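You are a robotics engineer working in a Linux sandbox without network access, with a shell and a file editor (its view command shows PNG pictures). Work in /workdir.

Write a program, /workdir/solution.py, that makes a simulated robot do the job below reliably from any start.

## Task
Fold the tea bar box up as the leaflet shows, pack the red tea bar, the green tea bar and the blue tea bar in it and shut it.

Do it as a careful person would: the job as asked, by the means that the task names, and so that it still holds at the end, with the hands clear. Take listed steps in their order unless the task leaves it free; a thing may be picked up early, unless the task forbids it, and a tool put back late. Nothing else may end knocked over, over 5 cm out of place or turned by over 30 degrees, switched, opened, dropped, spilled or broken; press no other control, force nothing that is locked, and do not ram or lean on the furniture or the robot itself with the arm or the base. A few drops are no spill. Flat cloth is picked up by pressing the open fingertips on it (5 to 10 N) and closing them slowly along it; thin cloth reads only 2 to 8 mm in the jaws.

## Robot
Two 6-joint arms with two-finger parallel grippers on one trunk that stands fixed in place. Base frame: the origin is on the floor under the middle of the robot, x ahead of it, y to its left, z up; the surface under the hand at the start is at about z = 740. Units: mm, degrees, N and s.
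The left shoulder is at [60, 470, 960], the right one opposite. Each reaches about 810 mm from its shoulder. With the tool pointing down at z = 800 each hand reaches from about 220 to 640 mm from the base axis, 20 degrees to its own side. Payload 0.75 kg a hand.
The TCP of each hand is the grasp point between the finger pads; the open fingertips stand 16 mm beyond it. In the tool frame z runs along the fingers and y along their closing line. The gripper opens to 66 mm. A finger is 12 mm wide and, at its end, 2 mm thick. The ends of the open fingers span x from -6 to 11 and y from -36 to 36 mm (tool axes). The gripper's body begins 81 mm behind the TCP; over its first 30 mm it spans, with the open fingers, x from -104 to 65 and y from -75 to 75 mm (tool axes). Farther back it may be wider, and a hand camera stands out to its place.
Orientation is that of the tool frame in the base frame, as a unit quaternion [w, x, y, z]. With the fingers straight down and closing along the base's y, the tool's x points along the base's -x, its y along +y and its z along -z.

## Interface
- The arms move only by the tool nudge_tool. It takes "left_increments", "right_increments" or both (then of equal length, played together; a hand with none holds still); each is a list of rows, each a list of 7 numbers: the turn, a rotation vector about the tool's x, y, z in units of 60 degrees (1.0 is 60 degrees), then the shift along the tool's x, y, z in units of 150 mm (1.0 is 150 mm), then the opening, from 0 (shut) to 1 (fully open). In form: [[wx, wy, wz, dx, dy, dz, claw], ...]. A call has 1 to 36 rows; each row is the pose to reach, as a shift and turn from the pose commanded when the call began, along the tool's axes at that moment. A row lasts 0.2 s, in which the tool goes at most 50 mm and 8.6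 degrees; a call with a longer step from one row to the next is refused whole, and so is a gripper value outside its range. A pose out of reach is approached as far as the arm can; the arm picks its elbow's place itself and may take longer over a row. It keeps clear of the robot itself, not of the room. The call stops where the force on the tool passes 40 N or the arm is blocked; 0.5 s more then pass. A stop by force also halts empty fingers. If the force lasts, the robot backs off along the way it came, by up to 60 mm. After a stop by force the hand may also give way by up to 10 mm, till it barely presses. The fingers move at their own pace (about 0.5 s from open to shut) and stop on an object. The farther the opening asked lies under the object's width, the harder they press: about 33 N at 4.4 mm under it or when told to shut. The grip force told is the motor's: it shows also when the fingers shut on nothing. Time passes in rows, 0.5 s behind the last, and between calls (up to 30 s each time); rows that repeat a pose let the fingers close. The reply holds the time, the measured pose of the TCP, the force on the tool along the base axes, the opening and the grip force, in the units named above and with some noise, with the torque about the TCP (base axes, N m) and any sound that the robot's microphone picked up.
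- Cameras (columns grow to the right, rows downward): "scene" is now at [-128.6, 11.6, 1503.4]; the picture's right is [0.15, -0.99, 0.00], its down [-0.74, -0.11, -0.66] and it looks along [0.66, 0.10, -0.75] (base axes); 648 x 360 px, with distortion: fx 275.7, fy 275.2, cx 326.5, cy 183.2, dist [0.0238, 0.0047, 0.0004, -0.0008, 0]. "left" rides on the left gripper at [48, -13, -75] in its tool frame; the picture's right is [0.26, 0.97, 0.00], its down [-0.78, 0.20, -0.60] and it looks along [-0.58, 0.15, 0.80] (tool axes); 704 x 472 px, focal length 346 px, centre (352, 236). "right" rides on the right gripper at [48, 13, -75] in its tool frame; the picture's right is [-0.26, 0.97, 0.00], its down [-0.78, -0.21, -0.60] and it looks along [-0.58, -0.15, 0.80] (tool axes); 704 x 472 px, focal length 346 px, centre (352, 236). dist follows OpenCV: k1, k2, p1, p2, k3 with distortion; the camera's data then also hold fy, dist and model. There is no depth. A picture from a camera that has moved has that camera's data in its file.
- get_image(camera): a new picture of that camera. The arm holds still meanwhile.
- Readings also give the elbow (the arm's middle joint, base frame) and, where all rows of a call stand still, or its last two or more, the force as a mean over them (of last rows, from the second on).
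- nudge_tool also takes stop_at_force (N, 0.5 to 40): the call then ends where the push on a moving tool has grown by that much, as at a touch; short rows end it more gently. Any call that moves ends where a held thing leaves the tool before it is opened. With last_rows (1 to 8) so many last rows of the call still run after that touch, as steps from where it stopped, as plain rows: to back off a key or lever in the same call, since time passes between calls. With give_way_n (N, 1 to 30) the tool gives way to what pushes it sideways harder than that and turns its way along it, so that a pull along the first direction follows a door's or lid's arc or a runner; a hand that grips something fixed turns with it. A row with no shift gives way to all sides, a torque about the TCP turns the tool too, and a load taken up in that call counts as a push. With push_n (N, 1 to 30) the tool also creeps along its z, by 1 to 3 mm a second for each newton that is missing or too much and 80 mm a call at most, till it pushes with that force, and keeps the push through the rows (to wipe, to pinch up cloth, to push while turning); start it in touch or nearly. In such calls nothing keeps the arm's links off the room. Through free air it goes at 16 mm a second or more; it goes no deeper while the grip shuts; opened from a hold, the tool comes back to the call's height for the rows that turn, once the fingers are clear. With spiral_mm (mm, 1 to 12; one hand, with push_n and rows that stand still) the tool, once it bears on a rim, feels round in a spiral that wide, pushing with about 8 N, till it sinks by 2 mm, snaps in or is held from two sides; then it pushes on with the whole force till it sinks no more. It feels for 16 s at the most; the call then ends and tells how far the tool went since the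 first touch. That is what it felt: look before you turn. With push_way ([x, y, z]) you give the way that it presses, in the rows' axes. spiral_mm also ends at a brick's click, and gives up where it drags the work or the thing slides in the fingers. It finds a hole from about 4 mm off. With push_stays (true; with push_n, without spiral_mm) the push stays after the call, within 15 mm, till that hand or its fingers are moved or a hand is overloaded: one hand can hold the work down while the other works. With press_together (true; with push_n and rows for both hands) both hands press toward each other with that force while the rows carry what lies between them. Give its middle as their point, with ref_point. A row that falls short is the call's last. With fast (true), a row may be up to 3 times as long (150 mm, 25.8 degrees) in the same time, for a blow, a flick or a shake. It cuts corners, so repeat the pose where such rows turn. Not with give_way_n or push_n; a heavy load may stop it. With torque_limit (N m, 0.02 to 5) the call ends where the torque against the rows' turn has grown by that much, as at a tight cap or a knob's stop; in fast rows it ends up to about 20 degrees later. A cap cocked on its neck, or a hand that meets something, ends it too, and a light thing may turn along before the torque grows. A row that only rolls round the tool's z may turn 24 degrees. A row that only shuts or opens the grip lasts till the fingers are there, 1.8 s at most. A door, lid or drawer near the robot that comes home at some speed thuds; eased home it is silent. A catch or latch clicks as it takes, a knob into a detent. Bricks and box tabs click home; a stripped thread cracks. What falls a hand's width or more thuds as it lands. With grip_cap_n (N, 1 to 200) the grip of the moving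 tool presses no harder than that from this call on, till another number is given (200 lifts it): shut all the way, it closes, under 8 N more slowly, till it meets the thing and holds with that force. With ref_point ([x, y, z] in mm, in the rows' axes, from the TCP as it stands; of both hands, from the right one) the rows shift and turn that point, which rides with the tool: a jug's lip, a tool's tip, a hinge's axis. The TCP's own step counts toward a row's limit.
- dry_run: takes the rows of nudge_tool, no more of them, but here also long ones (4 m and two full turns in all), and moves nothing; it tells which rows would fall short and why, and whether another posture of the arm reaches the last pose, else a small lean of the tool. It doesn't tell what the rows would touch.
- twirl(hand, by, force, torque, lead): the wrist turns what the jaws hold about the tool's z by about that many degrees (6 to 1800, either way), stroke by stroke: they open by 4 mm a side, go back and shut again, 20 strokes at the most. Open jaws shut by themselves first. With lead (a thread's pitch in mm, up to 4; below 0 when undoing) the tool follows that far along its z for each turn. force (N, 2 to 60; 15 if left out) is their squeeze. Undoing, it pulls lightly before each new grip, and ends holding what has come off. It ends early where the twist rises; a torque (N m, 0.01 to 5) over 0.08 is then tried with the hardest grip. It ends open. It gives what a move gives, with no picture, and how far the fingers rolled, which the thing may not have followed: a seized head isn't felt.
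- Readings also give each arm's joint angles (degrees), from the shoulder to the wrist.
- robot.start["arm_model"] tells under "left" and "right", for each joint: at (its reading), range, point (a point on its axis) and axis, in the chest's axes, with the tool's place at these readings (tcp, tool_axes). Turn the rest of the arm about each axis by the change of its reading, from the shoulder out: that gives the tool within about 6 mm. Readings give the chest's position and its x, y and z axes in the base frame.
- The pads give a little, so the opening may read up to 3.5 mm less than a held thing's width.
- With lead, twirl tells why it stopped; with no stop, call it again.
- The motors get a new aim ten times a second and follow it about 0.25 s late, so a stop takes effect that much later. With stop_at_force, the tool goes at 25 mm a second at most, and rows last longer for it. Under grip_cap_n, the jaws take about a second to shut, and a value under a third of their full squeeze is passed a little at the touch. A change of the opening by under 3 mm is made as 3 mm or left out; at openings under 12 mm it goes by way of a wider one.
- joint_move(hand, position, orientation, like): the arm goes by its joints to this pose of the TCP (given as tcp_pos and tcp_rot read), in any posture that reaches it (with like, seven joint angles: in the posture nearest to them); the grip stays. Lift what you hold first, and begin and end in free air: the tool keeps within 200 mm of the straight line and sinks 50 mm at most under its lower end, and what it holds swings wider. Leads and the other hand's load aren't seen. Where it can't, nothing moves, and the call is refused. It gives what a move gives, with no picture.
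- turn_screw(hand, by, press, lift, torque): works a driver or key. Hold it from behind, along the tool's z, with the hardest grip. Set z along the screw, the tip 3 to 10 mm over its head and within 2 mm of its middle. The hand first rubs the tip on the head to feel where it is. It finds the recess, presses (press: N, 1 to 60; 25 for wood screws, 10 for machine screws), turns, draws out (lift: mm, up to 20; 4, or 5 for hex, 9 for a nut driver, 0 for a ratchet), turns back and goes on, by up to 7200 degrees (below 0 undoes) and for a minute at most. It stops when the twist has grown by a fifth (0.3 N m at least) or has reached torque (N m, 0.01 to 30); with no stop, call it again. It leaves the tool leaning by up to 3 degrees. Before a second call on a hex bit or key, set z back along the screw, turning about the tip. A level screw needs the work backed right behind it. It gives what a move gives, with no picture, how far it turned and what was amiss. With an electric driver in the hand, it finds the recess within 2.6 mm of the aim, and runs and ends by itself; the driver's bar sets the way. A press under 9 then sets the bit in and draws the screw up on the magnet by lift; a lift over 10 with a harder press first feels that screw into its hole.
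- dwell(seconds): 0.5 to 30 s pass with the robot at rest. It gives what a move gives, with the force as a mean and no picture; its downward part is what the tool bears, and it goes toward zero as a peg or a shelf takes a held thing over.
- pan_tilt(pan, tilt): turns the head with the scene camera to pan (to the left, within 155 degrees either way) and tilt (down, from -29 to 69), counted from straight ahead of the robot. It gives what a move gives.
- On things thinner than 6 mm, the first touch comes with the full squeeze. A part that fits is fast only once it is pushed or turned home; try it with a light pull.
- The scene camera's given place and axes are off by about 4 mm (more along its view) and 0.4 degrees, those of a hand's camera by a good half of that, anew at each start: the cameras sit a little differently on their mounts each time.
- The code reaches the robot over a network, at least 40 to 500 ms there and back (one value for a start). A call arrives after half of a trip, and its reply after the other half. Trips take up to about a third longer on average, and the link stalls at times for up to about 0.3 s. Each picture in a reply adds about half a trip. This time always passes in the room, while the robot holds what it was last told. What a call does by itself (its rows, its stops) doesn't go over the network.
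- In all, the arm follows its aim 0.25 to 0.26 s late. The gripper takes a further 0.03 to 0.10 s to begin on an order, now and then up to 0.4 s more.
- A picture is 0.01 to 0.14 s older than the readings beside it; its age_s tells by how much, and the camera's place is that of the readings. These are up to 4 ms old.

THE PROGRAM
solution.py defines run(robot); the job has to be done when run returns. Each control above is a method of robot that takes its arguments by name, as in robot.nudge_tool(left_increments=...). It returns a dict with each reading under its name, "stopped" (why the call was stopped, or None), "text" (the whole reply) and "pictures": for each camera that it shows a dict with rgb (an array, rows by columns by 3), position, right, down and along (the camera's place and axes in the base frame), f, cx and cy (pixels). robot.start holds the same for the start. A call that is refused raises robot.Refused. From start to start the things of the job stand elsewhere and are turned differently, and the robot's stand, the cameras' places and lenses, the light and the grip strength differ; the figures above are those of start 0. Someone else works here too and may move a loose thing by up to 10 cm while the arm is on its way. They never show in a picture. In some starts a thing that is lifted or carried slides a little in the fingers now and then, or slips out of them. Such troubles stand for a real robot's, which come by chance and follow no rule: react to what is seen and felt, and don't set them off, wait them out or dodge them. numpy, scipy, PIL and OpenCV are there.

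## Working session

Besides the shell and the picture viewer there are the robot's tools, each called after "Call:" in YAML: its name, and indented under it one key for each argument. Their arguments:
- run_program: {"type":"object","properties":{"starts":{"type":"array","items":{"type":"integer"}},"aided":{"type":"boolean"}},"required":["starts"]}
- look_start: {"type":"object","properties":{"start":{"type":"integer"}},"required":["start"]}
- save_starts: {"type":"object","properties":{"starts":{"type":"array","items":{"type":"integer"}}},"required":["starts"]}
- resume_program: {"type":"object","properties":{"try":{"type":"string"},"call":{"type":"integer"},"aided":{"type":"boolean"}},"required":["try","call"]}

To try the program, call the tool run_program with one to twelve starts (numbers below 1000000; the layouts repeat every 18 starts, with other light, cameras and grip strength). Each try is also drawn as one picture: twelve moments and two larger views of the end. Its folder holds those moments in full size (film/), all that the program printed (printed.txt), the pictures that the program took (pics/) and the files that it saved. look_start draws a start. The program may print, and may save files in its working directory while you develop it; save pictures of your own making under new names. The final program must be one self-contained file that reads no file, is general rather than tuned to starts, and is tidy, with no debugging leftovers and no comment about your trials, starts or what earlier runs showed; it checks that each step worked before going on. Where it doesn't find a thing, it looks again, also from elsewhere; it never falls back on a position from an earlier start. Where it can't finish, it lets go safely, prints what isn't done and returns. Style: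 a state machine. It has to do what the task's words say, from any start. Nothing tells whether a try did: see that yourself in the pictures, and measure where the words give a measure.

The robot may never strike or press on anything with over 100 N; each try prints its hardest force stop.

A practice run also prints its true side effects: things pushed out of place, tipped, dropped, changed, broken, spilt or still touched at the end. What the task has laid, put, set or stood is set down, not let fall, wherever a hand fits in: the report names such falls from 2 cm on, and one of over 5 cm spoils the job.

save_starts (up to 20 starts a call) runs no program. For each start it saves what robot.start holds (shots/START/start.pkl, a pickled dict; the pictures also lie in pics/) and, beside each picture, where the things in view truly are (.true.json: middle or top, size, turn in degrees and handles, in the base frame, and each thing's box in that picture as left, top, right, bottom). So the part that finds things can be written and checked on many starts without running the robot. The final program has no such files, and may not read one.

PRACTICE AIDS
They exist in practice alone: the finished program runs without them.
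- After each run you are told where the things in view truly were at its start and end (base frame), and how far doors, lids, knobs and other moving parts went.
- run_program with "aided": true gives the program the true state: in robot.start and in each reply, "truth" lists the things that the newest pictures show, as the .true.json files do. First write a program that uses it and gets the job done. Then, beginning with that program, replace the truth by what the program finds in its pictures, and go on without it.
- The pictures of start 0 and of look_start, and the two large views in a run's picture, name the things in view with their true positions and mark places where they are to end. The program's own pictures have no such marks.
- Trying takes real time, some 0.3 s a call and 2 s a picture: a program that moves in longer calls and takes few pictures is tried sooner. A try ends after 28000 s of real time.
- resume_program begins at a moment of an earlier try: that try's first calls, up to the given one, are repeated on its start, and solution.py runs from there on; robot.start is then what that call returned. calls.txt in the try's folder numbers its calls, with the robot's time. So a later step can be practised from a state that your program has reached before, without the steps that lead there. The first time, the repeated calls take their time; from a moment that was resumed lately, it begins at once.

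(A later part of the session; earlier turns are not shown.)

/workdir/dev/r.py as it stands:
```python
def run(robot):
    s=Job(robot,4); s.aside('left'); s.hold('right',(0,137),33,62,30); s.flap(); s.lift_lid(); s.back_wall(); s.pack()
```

```bash
cd /workdir; ls; ls dev; wc -l dev/*.py; cat dev/b.sh; ls runs | tail -20
```

```text
__pycache__
dev
pics
runs
shots
solution.py
start0
b.sh
base.py
box.py
e1.py
e2.py
e3.py
exp.py
fake.py
flat.py
kin.py
l.py
l.sh
mont.py
motion.py
r.py
   32 dev/base.py
   64 dev/box.py
   82 dev/e1.py
  196 dev/e2.py
  245 dev/e3.py
   74 dev/exp.py
   53 dev/fake.py
   53 dev/flat.py
   30 dev/kin.py
   13 dev/l.py
   16 dev/mont.py
  327 dev/motion.py
    2 dev/r.py
 1187 total
#!/bin/sh
cd /workdir; (cat dev/motion.py dev/box.py dev/exp.py; if [ -n "$1" ]; then python3 -c "import glob;print('STATE=',repr(open(glob.glob('runs/$1*/state$2.pkl')[0],'rb').read()))"; else echo STATE=None; fi; cat dev/e3.py dev/r.py) > solution.py; python3 -m py_compile solution.py
032_start0
032_start4
033_start0
033_start4
034_start4
035_start4
036_start4
037_start4
038_start4
039_start4
040_start4
041_start4
042_start4
043_start4
044_start4
045_start4
046_start4
047_start4
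048_start4
049_start4
```

```bash
cd /workdir; cat dev/motion.py dev/box.py
```

```text
from collections import namedtuple

import cv2
import numpy as np
from scipy.ndimage import gaussian_filter1d, map_coordinates
from scipy.optimize import least_squares
from scipy.spatial.transform import Rotation

HANDS = ("left", "right")
TABLE_Z = 740.0
X, Y, Z = np.eye(3)
DOWN = np.diag([-1.0, 1.0, -1.0])
FULL_OPENING = 66.0
TIP = 16.0


class Trouble(Exception):
    """A step did not go as it should."""


# ------------------------------------------------------------------ poses

def vec(*v):
    return np.array(v, float)


def unit(v):
    v = np.asarray(v, float)
    return v / np.linalg.norm(v)


def sin(degrees):
    return np.sin(np.radians(degrees))


def cos(degrees):
    return np.cos(np.radians(degrees))


def turn(v):
    """Rotation matrix of a rotation vector given in degrees."""
    x, y, z = v
    a = (x * x + y * y + z * z) ** 0.5
    if a < 1e-10:
        return np.eye(3)
    k = np.array([[0, -z, y], [z, 0, -x], [-y, x, 0]]) / a
    return np.eye(3) + sin(a) * k + (1 - cos(a)) * k @ k


def turn_of(R):
    """Rotation vector, in degrees, of a rotation matrix."""
    return np.degrees(cv2.Rodrigues(np.ascontiguousarray(R))[0].ravel()) if np.trace(R) < 2.99 \
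        else np.degrees([R[2, 1] - R[1, 2], R[0, 2] - R[2, 0], R[1, 0] - R[0, 1]]) / 2


class Pose:
    """A rigid placement."""

    def __init__(self, p=(0, 0, 0), R=None):
        self.p = np.array(p, float)
        self.R = np.eye(3) if R is None else R

    def __matmul__(self, other):
        if isinstance(other, Pose):
            return Pose(self.p + self.R @ other.p, self.R @ other.R)
        return np.asarray(other, float) @ self.R.T + self.p

    def inverse(self):
        return Pose(-self.R.T @ self.p, self.R.T)

    def shifted(self, d):
        return Pose(self.p + d, self.R)


def tool_axes(along, closing):
    """Tool orientation with the fingers along one direction and the closing line nearest to another."""
    z = unit(along)
    y = unit(closing - z * np.dot(closing, z))
    return np.array([np.cross(y, z), y, z]).T


# ------------------------------------------------------------------ arms

Step = namedtuple("Step", "q way command opening")


class Arm:
    """Kinematics of one arm, with its calibration and its joints' sag and friction."""

    JOINTS = [0, 1, 3, 4, 5, 6]
    GIVE = np.array([0.5, 0.2, 0.25, 1.2, 0.35, 0.0])  # degrees per N m

    def __init__(self, start, hand):
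        self.hand = hand
        self.side = s = 1 if hand == "left" else -1
        self.range = np.array(start["arm_model"][hand]["range"])[self.JOINTS]
        self.points = np.array([[60, 470 * s, 912], [60, 470 * s, 960], [119.55, 470 * s, 1260],
                                [119.55, 470 * s, 1460], [119.55, 470 * s, 1560], [119.55, 470 * s, 1664.7]])
        self.axes = np.array([-s * Z, Y, Y, -s * Z, Y, -s * Z])
        self.tcp = vec(119.55, 470 * s, 1759.75)
        self.offset = np.zeros(6)
        self.mount = Pose()
        self.lag = np.zeros((2, 6))
        self.way = np.zeros(6)
        self.opening = FULL_OPENING
        self.push = np.zeros(3)
        self.strain = np.zeros(6)
        self.take_reading(start)
        self.aim = self.q.copy()
        self.command = self.forward(self.q)

    def forward(self, q, jacobian=False):
        R, t = np.eye(3), np.zeros(3)
        points, axes = np.empty((6, 3)), np.empty((6, 3))
        for i in range(6):
            points[i], axes[i] = R @ self.points[i] + t, R @ self.axes[i]
            R = R @ turn(self.axes[i] * q[i])
            t = points[i] - R @ self.points[i]
        pose = Pose(R @ self.tcp + t, R)
        if jacobian:
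            return pose, np.r_[np.radians(np.cross(axes, pose.p - points).T), axes.T]
        return pose

    def inverse(self, pose, near):
        """The joint angles for a pose that lie nearest to the given ones, or None if it is out of reach."""
        s, upper, fore, crook = self.side, np.hypot(59.55, 300), 300.0, np.degrees(np.arctan2(59.55, 300))
        x, y, z = pose.p - 199.75 * pose.R[:, 2] - self.points[1]
        bend = (x * x + y * y + z * z - upper ** 2 - fore ** 2) / (2 * upper * fore)
        if abs(bend) > 0.997:
            return None
        bend = np.degrees(np.arccos(bend))
        waist = np.degrees(np.arctan2(y, x))
        lean = np.degrees(np.arctan2(np.hypot(x, y), z) - np.arctan2(fore * sin(bend), upper + fore * cos(bend)))
        M = (turn(Z * waist) @ turn(Y * (lean + bend))).T @ pose.R
        best = None
        for flip in (1, -1):
            wrist = np.degrees([-s * np.arctan2(flip * M[1, 2], flip * M[0, 2]), flip * np.arccos(np.clip(M[2, 2], -1, 1)),
                                -s * np.arctan2(flip * M[2, 1], -flip * M[2, 0])])
            q = np.r_[-s * waist, lean - crook, bend + crook, wrist]
            if (q > self.range[:, 0] + 3).all() and (q < self.range[:, 1] - 3).all():
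                if best is None or abs(q - near).sum() < abs(best - near).sum():
                    best = q
        return best

    def take_reading(self, reply):
        w, x, y, z = reply[self.hand + "_tcp_rot"]
        read = Pose(reply[self.hand + "_tcp_pos"], Rotation.from_quat([x, y, z, w]).as_matrix())
        q = np.array(reply[self.hand + "_joint angles"])[self.JOINTS]
        now, J = self.forward(q, True)
        self.q = q + J[:3].T @ np.linalg.solve(J[:3] @ J[:3].T + 4 * np.eye(3), read.p - now.p)
        self.read = read
        self.force = np.array(reply[self.hand + "_force"])
        self.width = reply[self.hand + "_grip_width"]

    @property
    def pose(self):
        """Where the tool truly is."""
        return self.forward(self.q + self.offset)

    @property
    def target(self):
        """Where the tool is meant to be."""
        return self.forward(self.aim + self.offset)

    def expected_lag(self, q, way):
        """By how much the joints come to rest off their command after moving the given ways."""
        reach = np.hypot(*(self.forward(q).p - self.points[0])[:2]) / 550
        sag = vec(0, 1.22 * reach, 0.55, 0.05, 0.15, 0)
        band = vec(0.28, 0.76 * reach ** 0.5, 0.45, 0.15, 0.15, 0.25)
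        return sag - band * way + self.lag[0] * (1 - way) / 2 + self.lag[1] * (1 + way) / 2

    def learn_lag(self, before):
        """Corrects the expected lag by what was left over after a move through free air."""
        rest = self.q - self.aim
        for j in range(6):
            if (self.q[j] - before[j]) * self.way[j] > 0.1 and abs(rest[j]) < 1.5:
                self.lag[int(self.way[j] > 0), j] += (0.5 if j < 3 else 0.3) * rest[j]

    def command_for(self, q, way):
        """The pose to command so that the joints come to rest at q and the fingertips press with self.push."""
        pose, J = self.forward(q, True)
        torque = (np.degrees(J[:3].T @ self.push) + J[3:].T @ np.cross(TIP * pose.R[:, 2], self.push)) / 1000
        return self.forward(q - self.expected_lag(q, way) + self.GIVE * torque + self.strain)

    def steps(self, poses, openings, pushes=None):
        """The steps that take the tool through true poses."""
        q, way, steps, first = self.aim, self.way.copy(), [], None
        for pose, opening, self.push in zip(poses, openings, pushes or [self.push] * len(poses)):
            new = self.inverse(pose, q + self.offset)
            if new is None or abs(new - self.offset - q).max() > 60:
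                raise Trouble(f"the {self.hand} hand can't reach {np.round(pose.p)}")
            new -= self.offset
            way = np.where(abs(new - q) > 0.01, np.sign(new - q), way)
            if self.push[2] < -1:
                way = np.where(abs(new - q) > 0.03, way, 0) * [1, 0, 1, 1, 1, 1] + [0, 1, 0, 0, 0, 0]
            q = new
            first = first or Step(self.aim, way, self.command_for(self.aim, way), self.opening)
            steps.append(Step(q, way, self.command_for(q, way), float(opening)))
        return [first] + steps

    def row(self, step):
        move = self.command.inverse() @ step.command
        return [*(turn_of(move.R) / 60).tolist(), *(move.p / 150).tolist(), step.opening / FULL_OPENING]


def blend(a, b, t, pivot=0 * Z):
    """The pose at the share t of the way from a to b, with the tool point `pivot` going in a straight line."""
    R = turn(turn_of(b.R @ a.R.T) * t) @ a.R
    return Pose((a @ pivot) * (1 - t) + (b @ pivot) * t - R @ pivot, R)


def between(a, b, mm, degrees, pivot=0 * Z):
    """Evenly spaced poses from a to b, without a."""
    way = max(np.linalg.norm(b @ pivot - a @ pivot), np.linalg.norm(b.p - a.p))
    n = int(max(1, np.ceil(way / mm), np.ceil(np.linalg.norm(turn_of(b.R @ a.R.T)) / degrees)))
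    return [blend(a, b, k / n, pivot) for k in range(1, n + 1)]


class Mover:
    """Plays paths of true tool poses on the robot."""

    def __init__(self, robot):
        self.robot = robot
        self.reply = robot.start
        self.arms = {hand: Arm(robot.start, hand) for hand in HANDS}

    def note(self, reply):
        self.reply = reply
        for arm in self.arms.values():
            arm.take_reading(reply)

    def jump(self, hand, pose, like=None):
        """Goes to a pose by the joints, which also makes the commanded pose known."""
        arm = self.arms[hand]
        q = arm.inverse(pose, vec(45, 40, 60, 0, 70, 0) if like is None else like)
        if q is None:
            raise Trouble(f"the {hand} hand can't reach {np.round(pose.p)}")
        q -= arm.offset
        way = np.where(abs(q - arm.q) > 0.3, np.sign(q - arm.q), 0)
        command = arm.forward(q - arm.expected_lag(q, way))
        x, y, z, w = Rotation.from_matrix(command.R).as_quat()
        self.note(self.robot.joint_move(hand=hand, position=command.p.tolist(), orientation=[w, x, y, z],
                                        like=np.insert(q, 2, 0).tolist()))
        arm.aim, arm.way, arm.command = q, way, command

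    def within_limits(self, steps):
        """Splits the steps that are too long for one row."""
        fine = {hand: [] for hand in steps}
        last = {hand: self.arms[hand].command for hand in steps}
        for row in zip(*steps.values()):
            row = dict(zip(steps, row))
            parts = max(len(between(last[hand], step.command, 47, 8.2)) for hand, step in row.items())
            for hand, step in row.items():
                fine[hand] += [step._replace(command=blend(last[hand], step.command, k / parts))
                               for k in range(1, parts + 1)]
                last[hand] = step.command
        return fine

    def send(self, steps, **options):
        """Plays the steps of each hand, one a row; returns why it stopped, or None."""
        count = max(map(len, steps.values()))
        steps = self.within_limits({hand: path + path[-1:] * (count - len(path)) for hand, path in steps.items()})
        for first in range(0, max(map(len, steps.values())), 36):
            part = {hand: path[first:first + 36] for hand, path in steps.items()}
            rows = {hand + "_increments": [self.arms[hand].row(step) for step in part[hand]] for hand in part}
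            self.note(self.robot.nudge_tool(**rows, **options))
            stop = self.reply["stopped"] or ("out of reach" in self.reply["text"] and "out of reach") or None
            for hand in part:
                arm = self.arms[hand]
                arm.aim, arm.way, arm.command, arm.opening = part[hand][-1]
                if stop:
                    arm.aim, arm.way, arm.command = arm.q.copy(), np.zeros(6), arm.read
            if self.reply["stopped"]:
                self.restore([hand for hand in HANDS if hand not in part])
            if stop:
                return stop
        return None

    def restore(self, hands):
        """A stop makes both arms' commands equal to their readings: this sends the idle ones their aims again."""
        for hand in hands:
            arm, reply = self.arms[hand], self.reply
            arm.command = arm.read
            if arm.push.any():
                step = arm.steps([arm.target], [arm.opening])[-1]
                self.note(self.robot.nudge_tool(**{hand + "_increments": [arm.row(step)]}))
                arm.command, self.reply = step.command, reply

    def play(self, hand, poses, openings=None, pushes=None, free=False, **options):
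        """Plays one pose a row, with one opening for all rows or one for each."""
        arm, before = self.arms[hand], self.arms[hand].q
        openings = np.broadcast_to(arm.opening if openings is None else openings, len(poses))
        stop = self.send({hand: arm.steps(poses, openings, pushes)}, **options)
        if free and not stop:
            arm.learn_lag(before)
        return stop

    def settle(self, *hands, within=0.8):
        """Trims free hands onto their targets, joint by joint."""
        for _ in range(4):
            steps = {}
            for hand in hands:
                arm = self.arms[hand]
                if np.linalg.norm(arm.pose @ (TIP * Z) - arm.target @ (TIP * Z)) > within:
                    miss = arm.aim - arm.q
                    way = np.where(abs(miss) > [0.04, 0.04, 0.05, 0.12, 0.12, 0.3], np.sign(miss), 0)
                    steps[hand] = [Step(arm.aim, way, arm.command_for(arm.aim, way), arm.opening)]
            if not steps:
                return
            self.send(steps)
            for hand in steps:
                arm = self.arms[hand]
                for j in np.flatnonzero(arm.way):
                    arm.lag[int(arm.way[j] > 0), j] += 0.8 * np.clip(arm.q[j] - arm.aim[j], -0.5, 0.5)

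    def stiffen(self, hand, limit):
        """Makes up for what a load has bent the joints by, as long as the force stays under the limit."""
        arm = self.arms[hand]
        if np.linalg.norm(arm.force) < limit:
            arm.strain = arm.strain + 0.8 * np.clip(arm.aim - arm.q, -1.2, 1.2)

    def go(self, hand, *poses, mm=30, degrees=7, opening=None, **options):
        """Takes a hand through the poses on straight lines."""
        rows = [self.arms[hand].target]
        for pose in poses:
            rows += between(rows[-1], pose, mm, degrees, TIP * Z)
        return self.play(hand, rows[1:], opening, **options)


# ------------------------------------------------------------------ the box

CARD = 3.0
Panel = namedtuple("Panel", "parent hinge outward outline")


def mirrored(half):
    return half + [(-x, y) for x, y in half[::-1]]


def blank_panels():
    """The panels of the flat blank. x runs along the front wall, y from the front wall to the lid."""
    panels = {
        "base": Panel(None, None, None, mirrored([(86.5, -71.6), (86.5, 71.6)])),
        "front wall": Panel("base", (0, -71.6), -Y, mirrored([(87.5, -116.6), (87.5, -71.6)])),
        "wall top": Panel("front wall", (0, -116.6), -Y, mirrored([(83.5, -123.4), (83.5, -116.6)])),
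        "inner wall": Panel("wall top", (0, -123.4), -Y, mirrored(
            [(30, -165.5), (32, -168.5), (62, -168.5), (64, -165.5), (80.5, -165.5), (83.5, -123.4)])),
        "back wall": Panel("base", (0, 71.6), Y, mirrored([(86.5, 71.6), (86.5, 116.6)])),
        "lid": Panel("back wall", (0, 116.6), Y, mirrored([(82, 116.6), (82, 249.2)])),
        "flap": Panel("lid", (0, 249.2), Y, mirrored([(77.5, 249.2), (65, 286)])),
    }
    for side, s in (("near", -1), ("far", 1)):
        for name, parent, hinge, outward, outline in (
                (" side", "base", (86.5, 0), s * X, [(86.5, -68.2), (131.5, -68.2), (131.5, 68.2), (86.5, 68.2)]),
                (" front ear", side + " side", (109, -68.2), -Y,
                 [(89, -126), (120, -126), (130, -107), (130, -68.2), (89, -68.2)]),
                (" back ear", side + " side", (109, 68.2), Y,
                 [(89.6, 68.2), (130, 68.2), (130, 100), (120, 120.7), (89.6, 120.7)]),
                (" wing", "lid", (82, 183), s * X, [(82, 123.3), (89, 125), (96, 129.5), (103, 137), (111, 148),
                                                    (119, 163), (119, 229), (82, 243)])):
            panels[side + name] = Panel(parent, (s * hinge[0], hinge[1]), outward, [(s * x, y) for x, y in outline][::s])
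    return panels


PANELS = blank_panels()


class Box:
    """Where the box lies and how far each crease is folded."""

    def __init__(self, x, y, yaw):
        self.place = vec(x, y, yaw)
        self.angles = {name: 0.0 for name in PANELS if name != "base"}

    @property
    def pose(self):
        return Pose([*self.place[:2], TABLE_Z], turn(Z * self.place[2]))

    def panel_pose(self, name, angles=None):
        """Takes points of the flat blank to where this panel has them now."""
        if name == "base":
            return self.pose
        panel, angle = PANELS[name], {**self.angles, **(angles or {})}[name]
        R, hinge = turn(np.cross(panel.outward, Z) * angle), vec(*panel.hinge, CARD / 2)
        return self.panel_pose(panel.parent, angles) @ Pose(hinge - R @ hinge, R)

    def crease(self, name, along=0.0, angles=None):
        """The frame of a crease: x out along the unfolded panel, y along the crease, z to the box's inner face."""
        panel = PANELS[name]
        R = np.array([panel.outward, np.cross(Z, panel.outward), Z]).T
        return self.panel_pose(panel.parent, angles) @ Pose(vec(*panel.hinge, 0) + R[:, 1] * along, R)
```

```bash
cd /workdir; cat dev/e3.py
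```

```text
PARK={'left':Pose([280,380,1000],tool_axes(-Z,-X)),'right':Pose([300,-300,980],tool_axes(-Z,X))}
CLOSING={'left':-X,'right':X}
def kept(a): return max(0,.57*(a-11.4))
def way(a): return vec(cos(a),sin(a))
def leaning(closing,x=0,y=0):
    return tool_axes(-vec(np.tan(np.radians(x)),np.tan(np.radians(y)),1),closing)
def fingertip(point,normal,axes,opening=0.0,finger=0):
    middle=vec(2.5,finger*(opening/2+1),TIP); half=vec(6,1 if finger else opening/2+2,0)
    return Pose(point+normal*(abs(normal@axes)@half)-axes@middle,axes)
def jaws(frame,closing,out,z,tilt,w=0,outer=False,lean=0):
    """tool over a crease frame; one fingertip at (out, z); tilt>0 leans the hand to the inside"""
    sg=1 if (-frame.R[:,0])@closing>0 else -1
    R=turn(-X*lean*np.sign(frame.R[1,1]))@tool_axes([sin(tilt),0,-cos(tilt)],-sg*X)
    return frame@Pose(vec(out,0,z+6*abs(sin(lean)))-R@vec(2.5,-sg*w/2 if outer else sg*w/2,TIP),R)
CAM=True
CHAIN=('front wall','wall top','inner wall')
BACK=('back wall','lid')
class Job:
    def __init__(s,robot,n=0):
        s.robot=Counted(robot); s.mover=Mover(s.robot); s.arms=s.mover.arms
        for h,o in zip(HANDS,OFF[n]): s.arms[h].offset=np.array(o)
        s.box=true_box(robot.start)
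        if STATE:
            A,s.box.place,s.box.angles,s.robot.n=pickle.loads(STATE)
            for h in HANDS:
                d=A[h]; d['command']=Pose(*d['command']); s.arms[h].__dict__.update(d)
    def look(s,tag='look',cams='scene'):
        for c in cams.split():
            r=s.robot.get_image(camera=c); true_box(r,s.box)
        s.seen=r
        pickle.dump(({h:{k:(v.p,v.R) if k=='command' else v for k,v in a.__dict__.items() if k in('lag','way','opening','push','strain','aim','command','known')} for h,a in s.arms.items()},s.box.place,s.box.angles,s.robot.n),open(f'state{s.robot.n}.pkl','wb'))
        log(f"#{s.robot.n} {tag}",s.box.place,' '.join(f"{short(k)}={v:.0f}" for k,v in s.box.angles.items() if abs(v)>=2))
    def over(s,h,above):
        m,a=s.mover,s.arms[h]
        try:
            Q=np.array([st.q for st in a.steps(between(a.target,above,40,8),[0]*99)]); smooth=hasattr(a,'known') and abs(np.diff(Q,axis=0)).max()<22 and abs(Q[:,4]).min()>12
        except Trouble: smooth=False
        if not smooth: m.jump(h,above); a.known=1; log('jump',h)
    def come(s,h,start,opening,up=60,frm=Z):
        m,a=s.mover,s.arms[h]; above=start.shifted(frm*up)
        if h=='left' and s.arms['right'].push.any() and up>20 and a.target.p[2]<900 and np.linalg.norm(a.target.p-above.p)>100: m.go(h,blend(a.target,above,.5).shifted(Y*45+Z*10),mm=45)
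        s.over(h,above)
        near=start.shifted(frm*6)
        m.play(h,between(a.target,above,40,8)+between(above,near,25,8)+between(near,start,4,8),opening,free=True,grip_cap_n=200); m.settle(h,within=1.2)
    def land(s,h,pose,force,opening,up=60):
        m,a=s.mover,s.arms[h]
        s.come(h,pose.shifted(Z*5),opening,up)
        m.go(h,pose.shifted(-Z*3),mm=3)
        a.push=-Z*force*.8; m.go(h,pose,mm=3)
        for k in range(3):
            d=force-a.force[2]
            if abs(d)<4: break
            a.push=a.push-Z*d*.8; m.go(h,pose)
    def unload(s,h):
        a=s.arms[h]; a.push=np.zeros(3); a.strain=np.zeros(6); s.mover.go(h,a.target.shifted(Z*1.5))
    def lift(s,h,up=70):
        a=s.arms[h]; a.push=np.zeros(3); a.strain=np.zeros(6); s.mover.go(h,a.target.shifted(Z*2),a.target.shifted(Z*up))
    def drag(s,goal):
        m=s.mover
        f={'left':lambda b:b.pose@fingertip(vec(0,183,CARD),Z,leaning(-X)),'right':lambda b:b.pose@fingertip(vec(0,-80,CARD),Z,leaning(X,0,-25))}
        for k in range(3):
            a=s.box.place
            if (abs(a-goal)<[7,9,2.5]).all(): return
            for h in HANDS: s.land(h,f[h](s.box),11,0)
            n=int(np.hypot(*(goal-a)[:2])/14+abs(goal-a)[2]/4)+2
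            m.send({h:s.arms[h].steps([f[h](Box(*(a+(goal-a)*t))) for t in np.arange(1,n+1)/n],[0]*n) for h in HANDS}); report(s,'dragged',HANDS)
            for i in range(3):
                if max(np.linalg.norm(b.pose.p-b.target.p) for b in s.arms.values())<4: break
                for h in HANDS: m.stiffen(h,25)
                m.send({h:b.steps([b.target],[0]) for h,b in s.arms.items()})
            report(s,f'dragged {i}',HANDS)
            for h in HANDS: s.lift(h)
            s.box.place=goal; s.look('dragged')
    def aside(s,h):
        a=s.arms[h]
        if a.push.any(): s.lift(h,80)
        s.mover.go(h,s.box.pose@Pose([0,a.side*230,150],leaning(CLOSING[h],0,a.side*10)),mm=45,free=True)
    def hold(s,h,point,lean,opening=0,force=24):
        a=s.arms[h]
        if a.push.any(): s.lift(h,80)
        s.land(h,s.box.pose@fingertip(vec(*point,CARD),Z,leaning(CLOSING[h],0,a.side*lean),opening),force,opening,80); report(s,'hold',[h])
    def lever(s,h,frame,closing,L,top,F,tilt=-6,w=66,up=60,sure=24):
        m,a=s.mover,s.arms[h]; out=frame.R[:,0]; z0=2*sin(-tilt); first=np.degrees(5/L)
        at=lambda t,o=0:jaws(frame,closing,L*cos(t)+o,z0+L*sin(t),tilt,w,True)
        def rise(t0,t1,P):
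            T=np.linspace(t0,t1,int(max((t1-t0)/8,np.radians(t1-t0)*L/11))+2)
            m.play(h,[at(t) for t in T],pushes=[-P*cos(t)*out-Z*max(0,F*(sin(t)-.38)) for t in T])
        for k in range(3):
            s.land(h,at(0,6),14,w,up if k==0 else 12); p=a.push; P=F*1.2
            m.play(h,[at(0,4),at(0,2)]+[at(0)]*5+[at(first/2),at(first)],pushes=[p-out*P*f for f in(.4,.8,1,1)]+[p*f-out*P for f in(.7,.45,.2,0,0)]); report(s,'  pushed',[h])
            if a.force@out>F/4:
                P+=np.clip(F-a.force@out,-4,8)*1.2
                rise(first,sure,P); report(s,f'levered {k}',[h])
            if a.force@out>F/4:
                rise(sure,top,P*.9); report(s,f'levered on',[h]); a.push=np.zeros(3); return at
            a.push=np.zeros(3); F*=1.12
            m.play(h,[at(sure,0),at(sure,L*(1-cos(sure))+6)])
        raise Trouble('lever')
    def force_path(s,h,poses,openings=None,chunk=3,within=2.5,limit=24,tag=None):
        m,a=s.mover,s.arms[h]; W=np.broadcast_to(a.opening if openings is None else openings,len(poses))
        for k in range(0,len(poses),chunk):
            stop=m.play(h,poses[k:k+chunk],W[k:k+chunk])
            if stop and 'held' in stop: m.play(h,poses[k:k+chunk][-1:],W[k:k+chunk][-1:])
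            for i in range(3):
                if np.linalg.norm(a.pose@(TIP*Z)-a.target@(TIP*Z))<within or np.linalg.norm(a.force)>limit: break
                m.stiffen(h,limit); m.play(h,[a.target])
            if tag: report(s,f'{tag} {k} i{i}',[h])
    def arc(s,name,along,closing,length,final,F,tilt=-6,lean=0,w0=66,w1=22,tilt1=None):
        m,a=s.mover,s.arms['left']; frame=s.box.crease(name,along); top=38; th0=kept(top)-2
        at=s.lever('left',frame,closing,length,top,F,tilt,w=w0)
        edge=lambda t:length*way(t)+1.5*way(t-90)+[0,1.5]
        low=lambda t:np.interp(t,[35,70],[edge(th0)[1]-2,9]); W=lambda t:np.interp(t,[40,105],[w0,w1])
        tl=lambda t:np.interp(t,[40,125],[tilt,tilt1 or tilt])
        tip=lambda t,pre:jaws(frame,closing,*(edge(t)-low(t)*way(max(t,86+tl(t)))-pre*way(max(t-90,0))),tl(t),W(t),True,np.interp(t,[40,110],[0,lean]))
        m.play('left',[at(top),at(top-8,5),at(top-18,8),tip(th0,-8),tip(th0,-6)]); report(s,f'dropped',['left'])
        T=np.linspace(th0,120,11)[1:]
        m.play('left',[tip(th0,0),tip(th0,5)]+[tip(t,np.interp(t,[60,120],[5,2])) for t in T],[w0]*3+[W(t) for t in T[:-1]]); report(s,f'arc 120',['left'])
        s.force_path('left',[tip(t,0) for t in np.linspace(120,final,7)[1:]],w1,within=1.5,limit=26,tag='arc')
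        a.strain=np.zeros(6); P=[tip(t,-2) for t in np.linspace(final,max(kept(final)+8,105),5)]
        m.play('left',P+between(P[-1],P[-1].shifted(Z*60+frame.R[:,0]*10),20,8)); s.box.angles[name]=kept(final); s.look()
    def ear(s,h,name,final,r=44,z=17):
        m,a=s.mover,s.arms[h]; panel=PANELS[name]; side=PANELS[panel.parent]
        inward,along=-side.outward,panel.outward; outer=-np.sign(CLOSING[h]@inward)
        hinge=vec(side.hinge[0],panel.hinge[1],z)-inward*z*cos(s.box.angles[panel.parent]); R=leaning(CLOSING[h],0,along[1]*24)
        def at(b,w,finger,clear=0,r=r):
            n=along*sin(b)-inward*cos(b)
            return s.box.pose@fingertip(hinge+r*(along*cos(b)+inward*sin(b))+n*(1.5+clear),n,R,w,finger),w
        astride=lambda b,gap,clear=0:at(b,min(66,r*sin(b)-1.5*cos(b)+1.5+gap),-outer,clear)
        play=lambda P:m.play(h,[p for p,w in P+P[-1:]],[w for p,w in P[:1]+P])
        b0=s.box.angles[name]
        start=(at(min(b0,30),40,outer,8) if b0>0 else at(0,40,outer,10-58*sin(b0)))[0]
        s.come(h,start,40,55); first=np.clip(b0,0,30)
        play([(p,40) for p in between(start,at(first,40,outer)[0],15,8)]+[at(b,np.interp(b,[20,70],[40,22]),outer) for b in np.linspace(first,102,8)[1:]]+[at(102,w,outer,0,34) for w in(10,0)]); report(s,'ear 102',[h])
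        play([at(84,w,-outer,0,34) for w in(0,14,28,42,56)]+[astride(b,np.interp(b,[90,130,final],[13,4,0])) for b in np.linspace(96,final,8)]+[astride(final,0)]); report(s,'ear squeezed',[h])
        P=[astride(b,np.interp(b,[110,final],[20,8]),3) for b in np.linspace(final,kept(final)-10,6)]
        play(P+[(p,P[-1][1]) for p in between(P[-1][0],P[-1][0].shifted(Z*70),35,8)]); s.box.angles[name]=kept(final); s.look()
    def sides(s):
        s.aside('left'); s.hold('right',(0,-25),32,62,30)
        for side,al,cl in(('near side',-40,-X),('far side',40,-X)): s.arc(side,al,cl,45,159,18,lean=12)
    def ears(s):
        s.aside('right'); s.hold('left',(0,100),25,60)
        for name in('near front ear','far front ear'): s.ear('right',name,152)
        s.aside('left'); s.hold('right',(0,-104),8,60)
        for name in('near back ear','far back ear'): s.ear('left',name,172,40)
    def on(s,names,A,y,off=0):
        return (s.box.crease(names[0]).inverse()@(s.box.panel_pose(names[-1],dict(zip(names,A)))@vec(0,y,-off)))[[0,2]]
    def chain_path(s,keys,step=8):
        K=np.array(keys,float); phi=K.sum(1); P=np.linspace(phi[0],phi[-1],int(abs(phi[-1]-phi[0])/step)+2)
        return [vec(*(np.interp(p,phi,K[:,j]) for j in range(K.shape[1]))) for p in P]
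    def front(s):
        s.lift('right',80); s.mover.go('right',s.box.pose@Pose([-47,-190,110],leaning(Y,0,-30)),mm=45,free=True); s.hold('left',(0,30),38); s.look()
    def roll(s,closing=Y,along=-47,tilt=-38):
        m,a=s.mover,s.arms['right']; frame=s.box.crease('front wall',along); A0=vec(12,3,3)
        at=s.lever('right',frame,closing,96.9,42,13,-14,w=30); m.play('right',[at(42),at(34,8),at(24,12)]); s.look('front levered'); A0=vec(*(s.box.angles[k] for k in CHAIN))
        low0=min(s.on(CHAIN,A0,-168.5)[1]-3,12)
        def behind(A,pre,w=0):
            phi=A.sum(); low=np.interp(phi,[A0.sum(),60],[low0,16])
            p=s.on(CHAIN,A,-168.5)-low*way(max(phi,115+tilt))+(2-pre)*way(max(phi-90,0))
            return jaws(frame,closing,*p,tilt,w)
        m.go('right',behind(A0,-7),mm=12)
        A1=np.maximum(A0,0)+[92,7,4]; A1[0]=92
        P=s.chain_path([A0,A1],9)
        W=[np.interp(A.sum(),[85,110],[0,66]) for A in P]
        m.play('right',[behind(A0,0)]+[behind(A,np.interp(A.sum(),[40,80],[5,2]),w) for A,w in zip(P[:6],W)],[0]+W[:6]); report(s,f'raised {P[5]}',HANDS)
        m.play('right',[behind(A,np.interp(A.sum(),[40,80],[5,2]),w) for A,w in zip(P[6:],W[6:])],W[6:]); report(s,f'raised {P[-1]}',['right'])
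        def straddle(A):
            phi=A.sum(); i=s.on(CHAIN,A,-123.4-np.interp(phi,[130,205],[31,38]),1)
            t=np.interp(phi,[130,184,212],[tilt,-22,0]); w=min(66,(1.5+np.interp(phi,[150,180],[30,0])-i[0])/cos(t))
            return jaws(frame,closing,*i,t,w),w
        P=[straddle(A) for A in s.chain_path([A1,(92,50,42),(90,68,57)],7)[1:]]
        s.force_path('right',[p for p,w in P],[w for p,w in P],within=2.5,chunk=4,tag='roll')
        shut=lambda w,z,t=2:jaws(frame,closing,1.5-w,z,t,w)
        K=[(39,20),(37,14),(34,9),(32,6)]
        s.force_path('right',[shut(*k) for k in K],[k[0] for k in K],within=1.5,chunk=2,limit=16,tag='deep')
        a.strain=np.zeros(6)
        m.play('right',[shut(w,8) for w in(29,26,23,20,17,14,10,10)],[29,26,23,20,14,8,0,0],grip_cap_n=200); m.play('right',[shut(10,8)]*2); report(s,'squeezed',HANDS)
        a.push=-Z*10; m.play('right',[shut(10,6),shut(10,4),shut(10,3),shut(10,3),shut(10,3)],0,grip_cap_n=7); report(s,'pulled down',HANDS)
        a.push=np.zeros(3); m.play('right',[shut(12,4)]*3+[shut(16,z) for z in(10,30,60,90)],22,grip_cap_n=200); s.look('rolled','right scene')
    def seat(s):
        m,a=s.mover,s.arms['right']; s.lift('right',70); s.aside('left')
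        p=s.box.pose@fingertip(vec(0,-67.5,50),Z,leaning(X,0,-8),66)
        s.come('right',p.shifted(Z*4),66,30)
        m.go('right',p.shifted(-Z*4),mm=3); report(s,'touch',['right'])
        for f in(10,20,30):
            a.push=-Z*f; m.go('right',p.shifted(-Z*2)); report(s,f'seat {f}',['right'])
        s.lift('right',50); s.look('seated','right scene')
    def tow(s,goal):
        m=s.mover; s.aside('left'); f=lambda b:b.pose@fingertip(vec(0,-40,CARD),Z,leaning(X,0,-10),66)
        a=s.box.place; s.land('right',f(s.box),14,66,80)
        m.play('right',[f(Box(*(a+(goal-a)*t))) for t in np.linspace(0,1,8)[1:]]); s.lift('right',80); s.box.place=goal; s.look('towed')
    def lid_flaps(s):
        s.hold('right',(0,144),28,62,30)
        for name,al in(('near wing',-25),('far wing',25)): s.arc(name,al,-X,37,178,19,lean=14)
        s.flap()
    def flap(s): s.arc('flap',0,Y,37,178,19,-5,tilt1=-28)
    def lift_lid(s):
        m=s.mover; s.aside('left'); s.hold('right',(0,-22),12,60,26)
        at=s.lever('left',s.box.crease('back wall'),Y,178,40,8,-30,w=24,sure=14)
        m.play('left',[at(40),at(33,10),at(26,14)]); s.look('lid levered')
    def behind_lid(s,A,low,tilt,pre=0):
        phi=A.sum(); p=s.on(BACK,A,250.7)-low*way(max(phi,115+tilt))+(2-pre)*way(max(phi-90,0))
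        return jaws(s.box.crease('back wall'),Y,*p,tilt)
    def back_wall(s):
        m,a=s.mover,s.arms['left']; A0=vec(*(s.box.angles[k] for k in BACK))
        m.go('left',s.behind_lid(A0,20,-45,-10),mm=15,opening=0)
        m.play('left',[s.behind_lid(A,20,-45,2) for A in s.chain_path([A0,(54,41)],8)]); report(s,'lid up',['left'])
        K=np.array([(20,54,41),(72,66,39),(108,76,32),(136,90,17)]); P=[s.behind_lid(vec(np.interp(u,K[:,0],K[:,1]),np.interp(u,K[:,0],K[:,2])),u,-45,1) for u in np.linspace(20,136,9)]
        m.play('left',P[:5]); report(s,'slid',['left']); s.force_path('left',P[5:],chunk=4,tag='wall up')
        a.strain=np.zeros(6); out=s.box.pose.R@Y
        m.go('left',a.target.shifted(out*30+Z*8),a.target.shifted(out*110+Z*60),a.target.shifted(out*150+Z*160),mm=20); s.look()
    def bars(s,r):
        return [Pose(t['centre'],turn(Z*t['yaw'])) for t in r['truth'] if t['name']=='tea bar']
    def bar_grip(s,bar,sign):
        a=s.arms['right']; u=unit((bar.p-a.points[1])*[1,1,0]); r=np.hypot(*(bar.p-a.points[1])[:2])
        lean=np.degrees(np.arcsin(np.clip((r-578)/216,0,1))); R=tool_axes(u*sin(lean)-Z*cos(lean),bar.R[:,1]*sign)
        R=tool_axes(u*sin(lean)-Z*cos(lean),np.cross(bar.R[:,0],u*sin(lean)-Z*cos(lean))*sign)
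        drop=22*abs(R[2,1])+6*abs(R[2,0])
        return Pose([*bar.p[:2],TABLE_Z+max(5,1+drop)]-R@vec(2.5,0,TIP),R),u,r
    def take(s,bar):
        m,a=s.mover,s.arms['right']
        for k in range(2):
            C=[s.bar_grip(bar,sg) for sg in(1,-1)]; Q=[a.inverse(c[0],vec(45,40,60,0,70,0)) for c in C]
            i=int(np.argmin([999 if q is None else abs(q[5]-s.roll_home) for q in Q])); g,u,r=C[i]
            slant=abs(g.R[2,1])>sin(5)
            s.come('right',g,48 if slant else 60,60,-g.R[:,2]); report(s,'at bar',['right'])
            m.play('right',[g]*2,0,grip_cap_n=10); report(s,'gripped',['right'])
            if not slant: return Pose(bar.p,bar.R)
            d=-u*(r-560); m.go('right',g.shifted(d),mm=15); report(s,'slid',['right'])
            m.play('right',[a.target]*2+between(a.target,a.target.shifted(Z*40),20,8),60,grip_cap_n=200); s.look()
            bar=min(s.bars(s.seen),key=lambda b:np.linalg.norm(b.p-bar.p-d)); log('bar now',bar.p)
    def pack(s):
        m,a=s.mover,s.arms['right']; s.aside('left'); s.aside('right'); s.look(); s.roll_home=a.q[5]
        for bar,x in zip(sorted(s.bars(s.seen),key=lambda b:b.p[0]),(-50,50,0)):
            bar=s.take(bar); held=a.pose.inverse()@bar.p
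            m.go('right',a.target.shifted(Z*90))
            lean=-np.sign(x)*10; R=s.box.pose.R@leaning(X,lean,0)
            tip=held[2]-TIP
            p=Pose(s.box.pose@vec(x,2,CARD+9+19*abs(sin(lean))+1)-R@vec(held[0],0,held[2]),R)
            above=p.shifted(-R[:,2]*70); s.over('right',above); near=p.shifted(-R[:,2]*5)
            m.play('right',between(a.target,above,40,8),free=True); m.settle('right',within=1.5)
            m.play('right',between(above,near,15,8)+between(near,p,3,8)); report(s,'placed',['right'])
            m.play('right',[p]*2,43,grip_cap_n=200); report(s,'released',['right'])
            m.go('right',above); s.look('packed','right scene'); log([s.box.pose.inverse()@b.p for b in s.bars(s.seen)])
```

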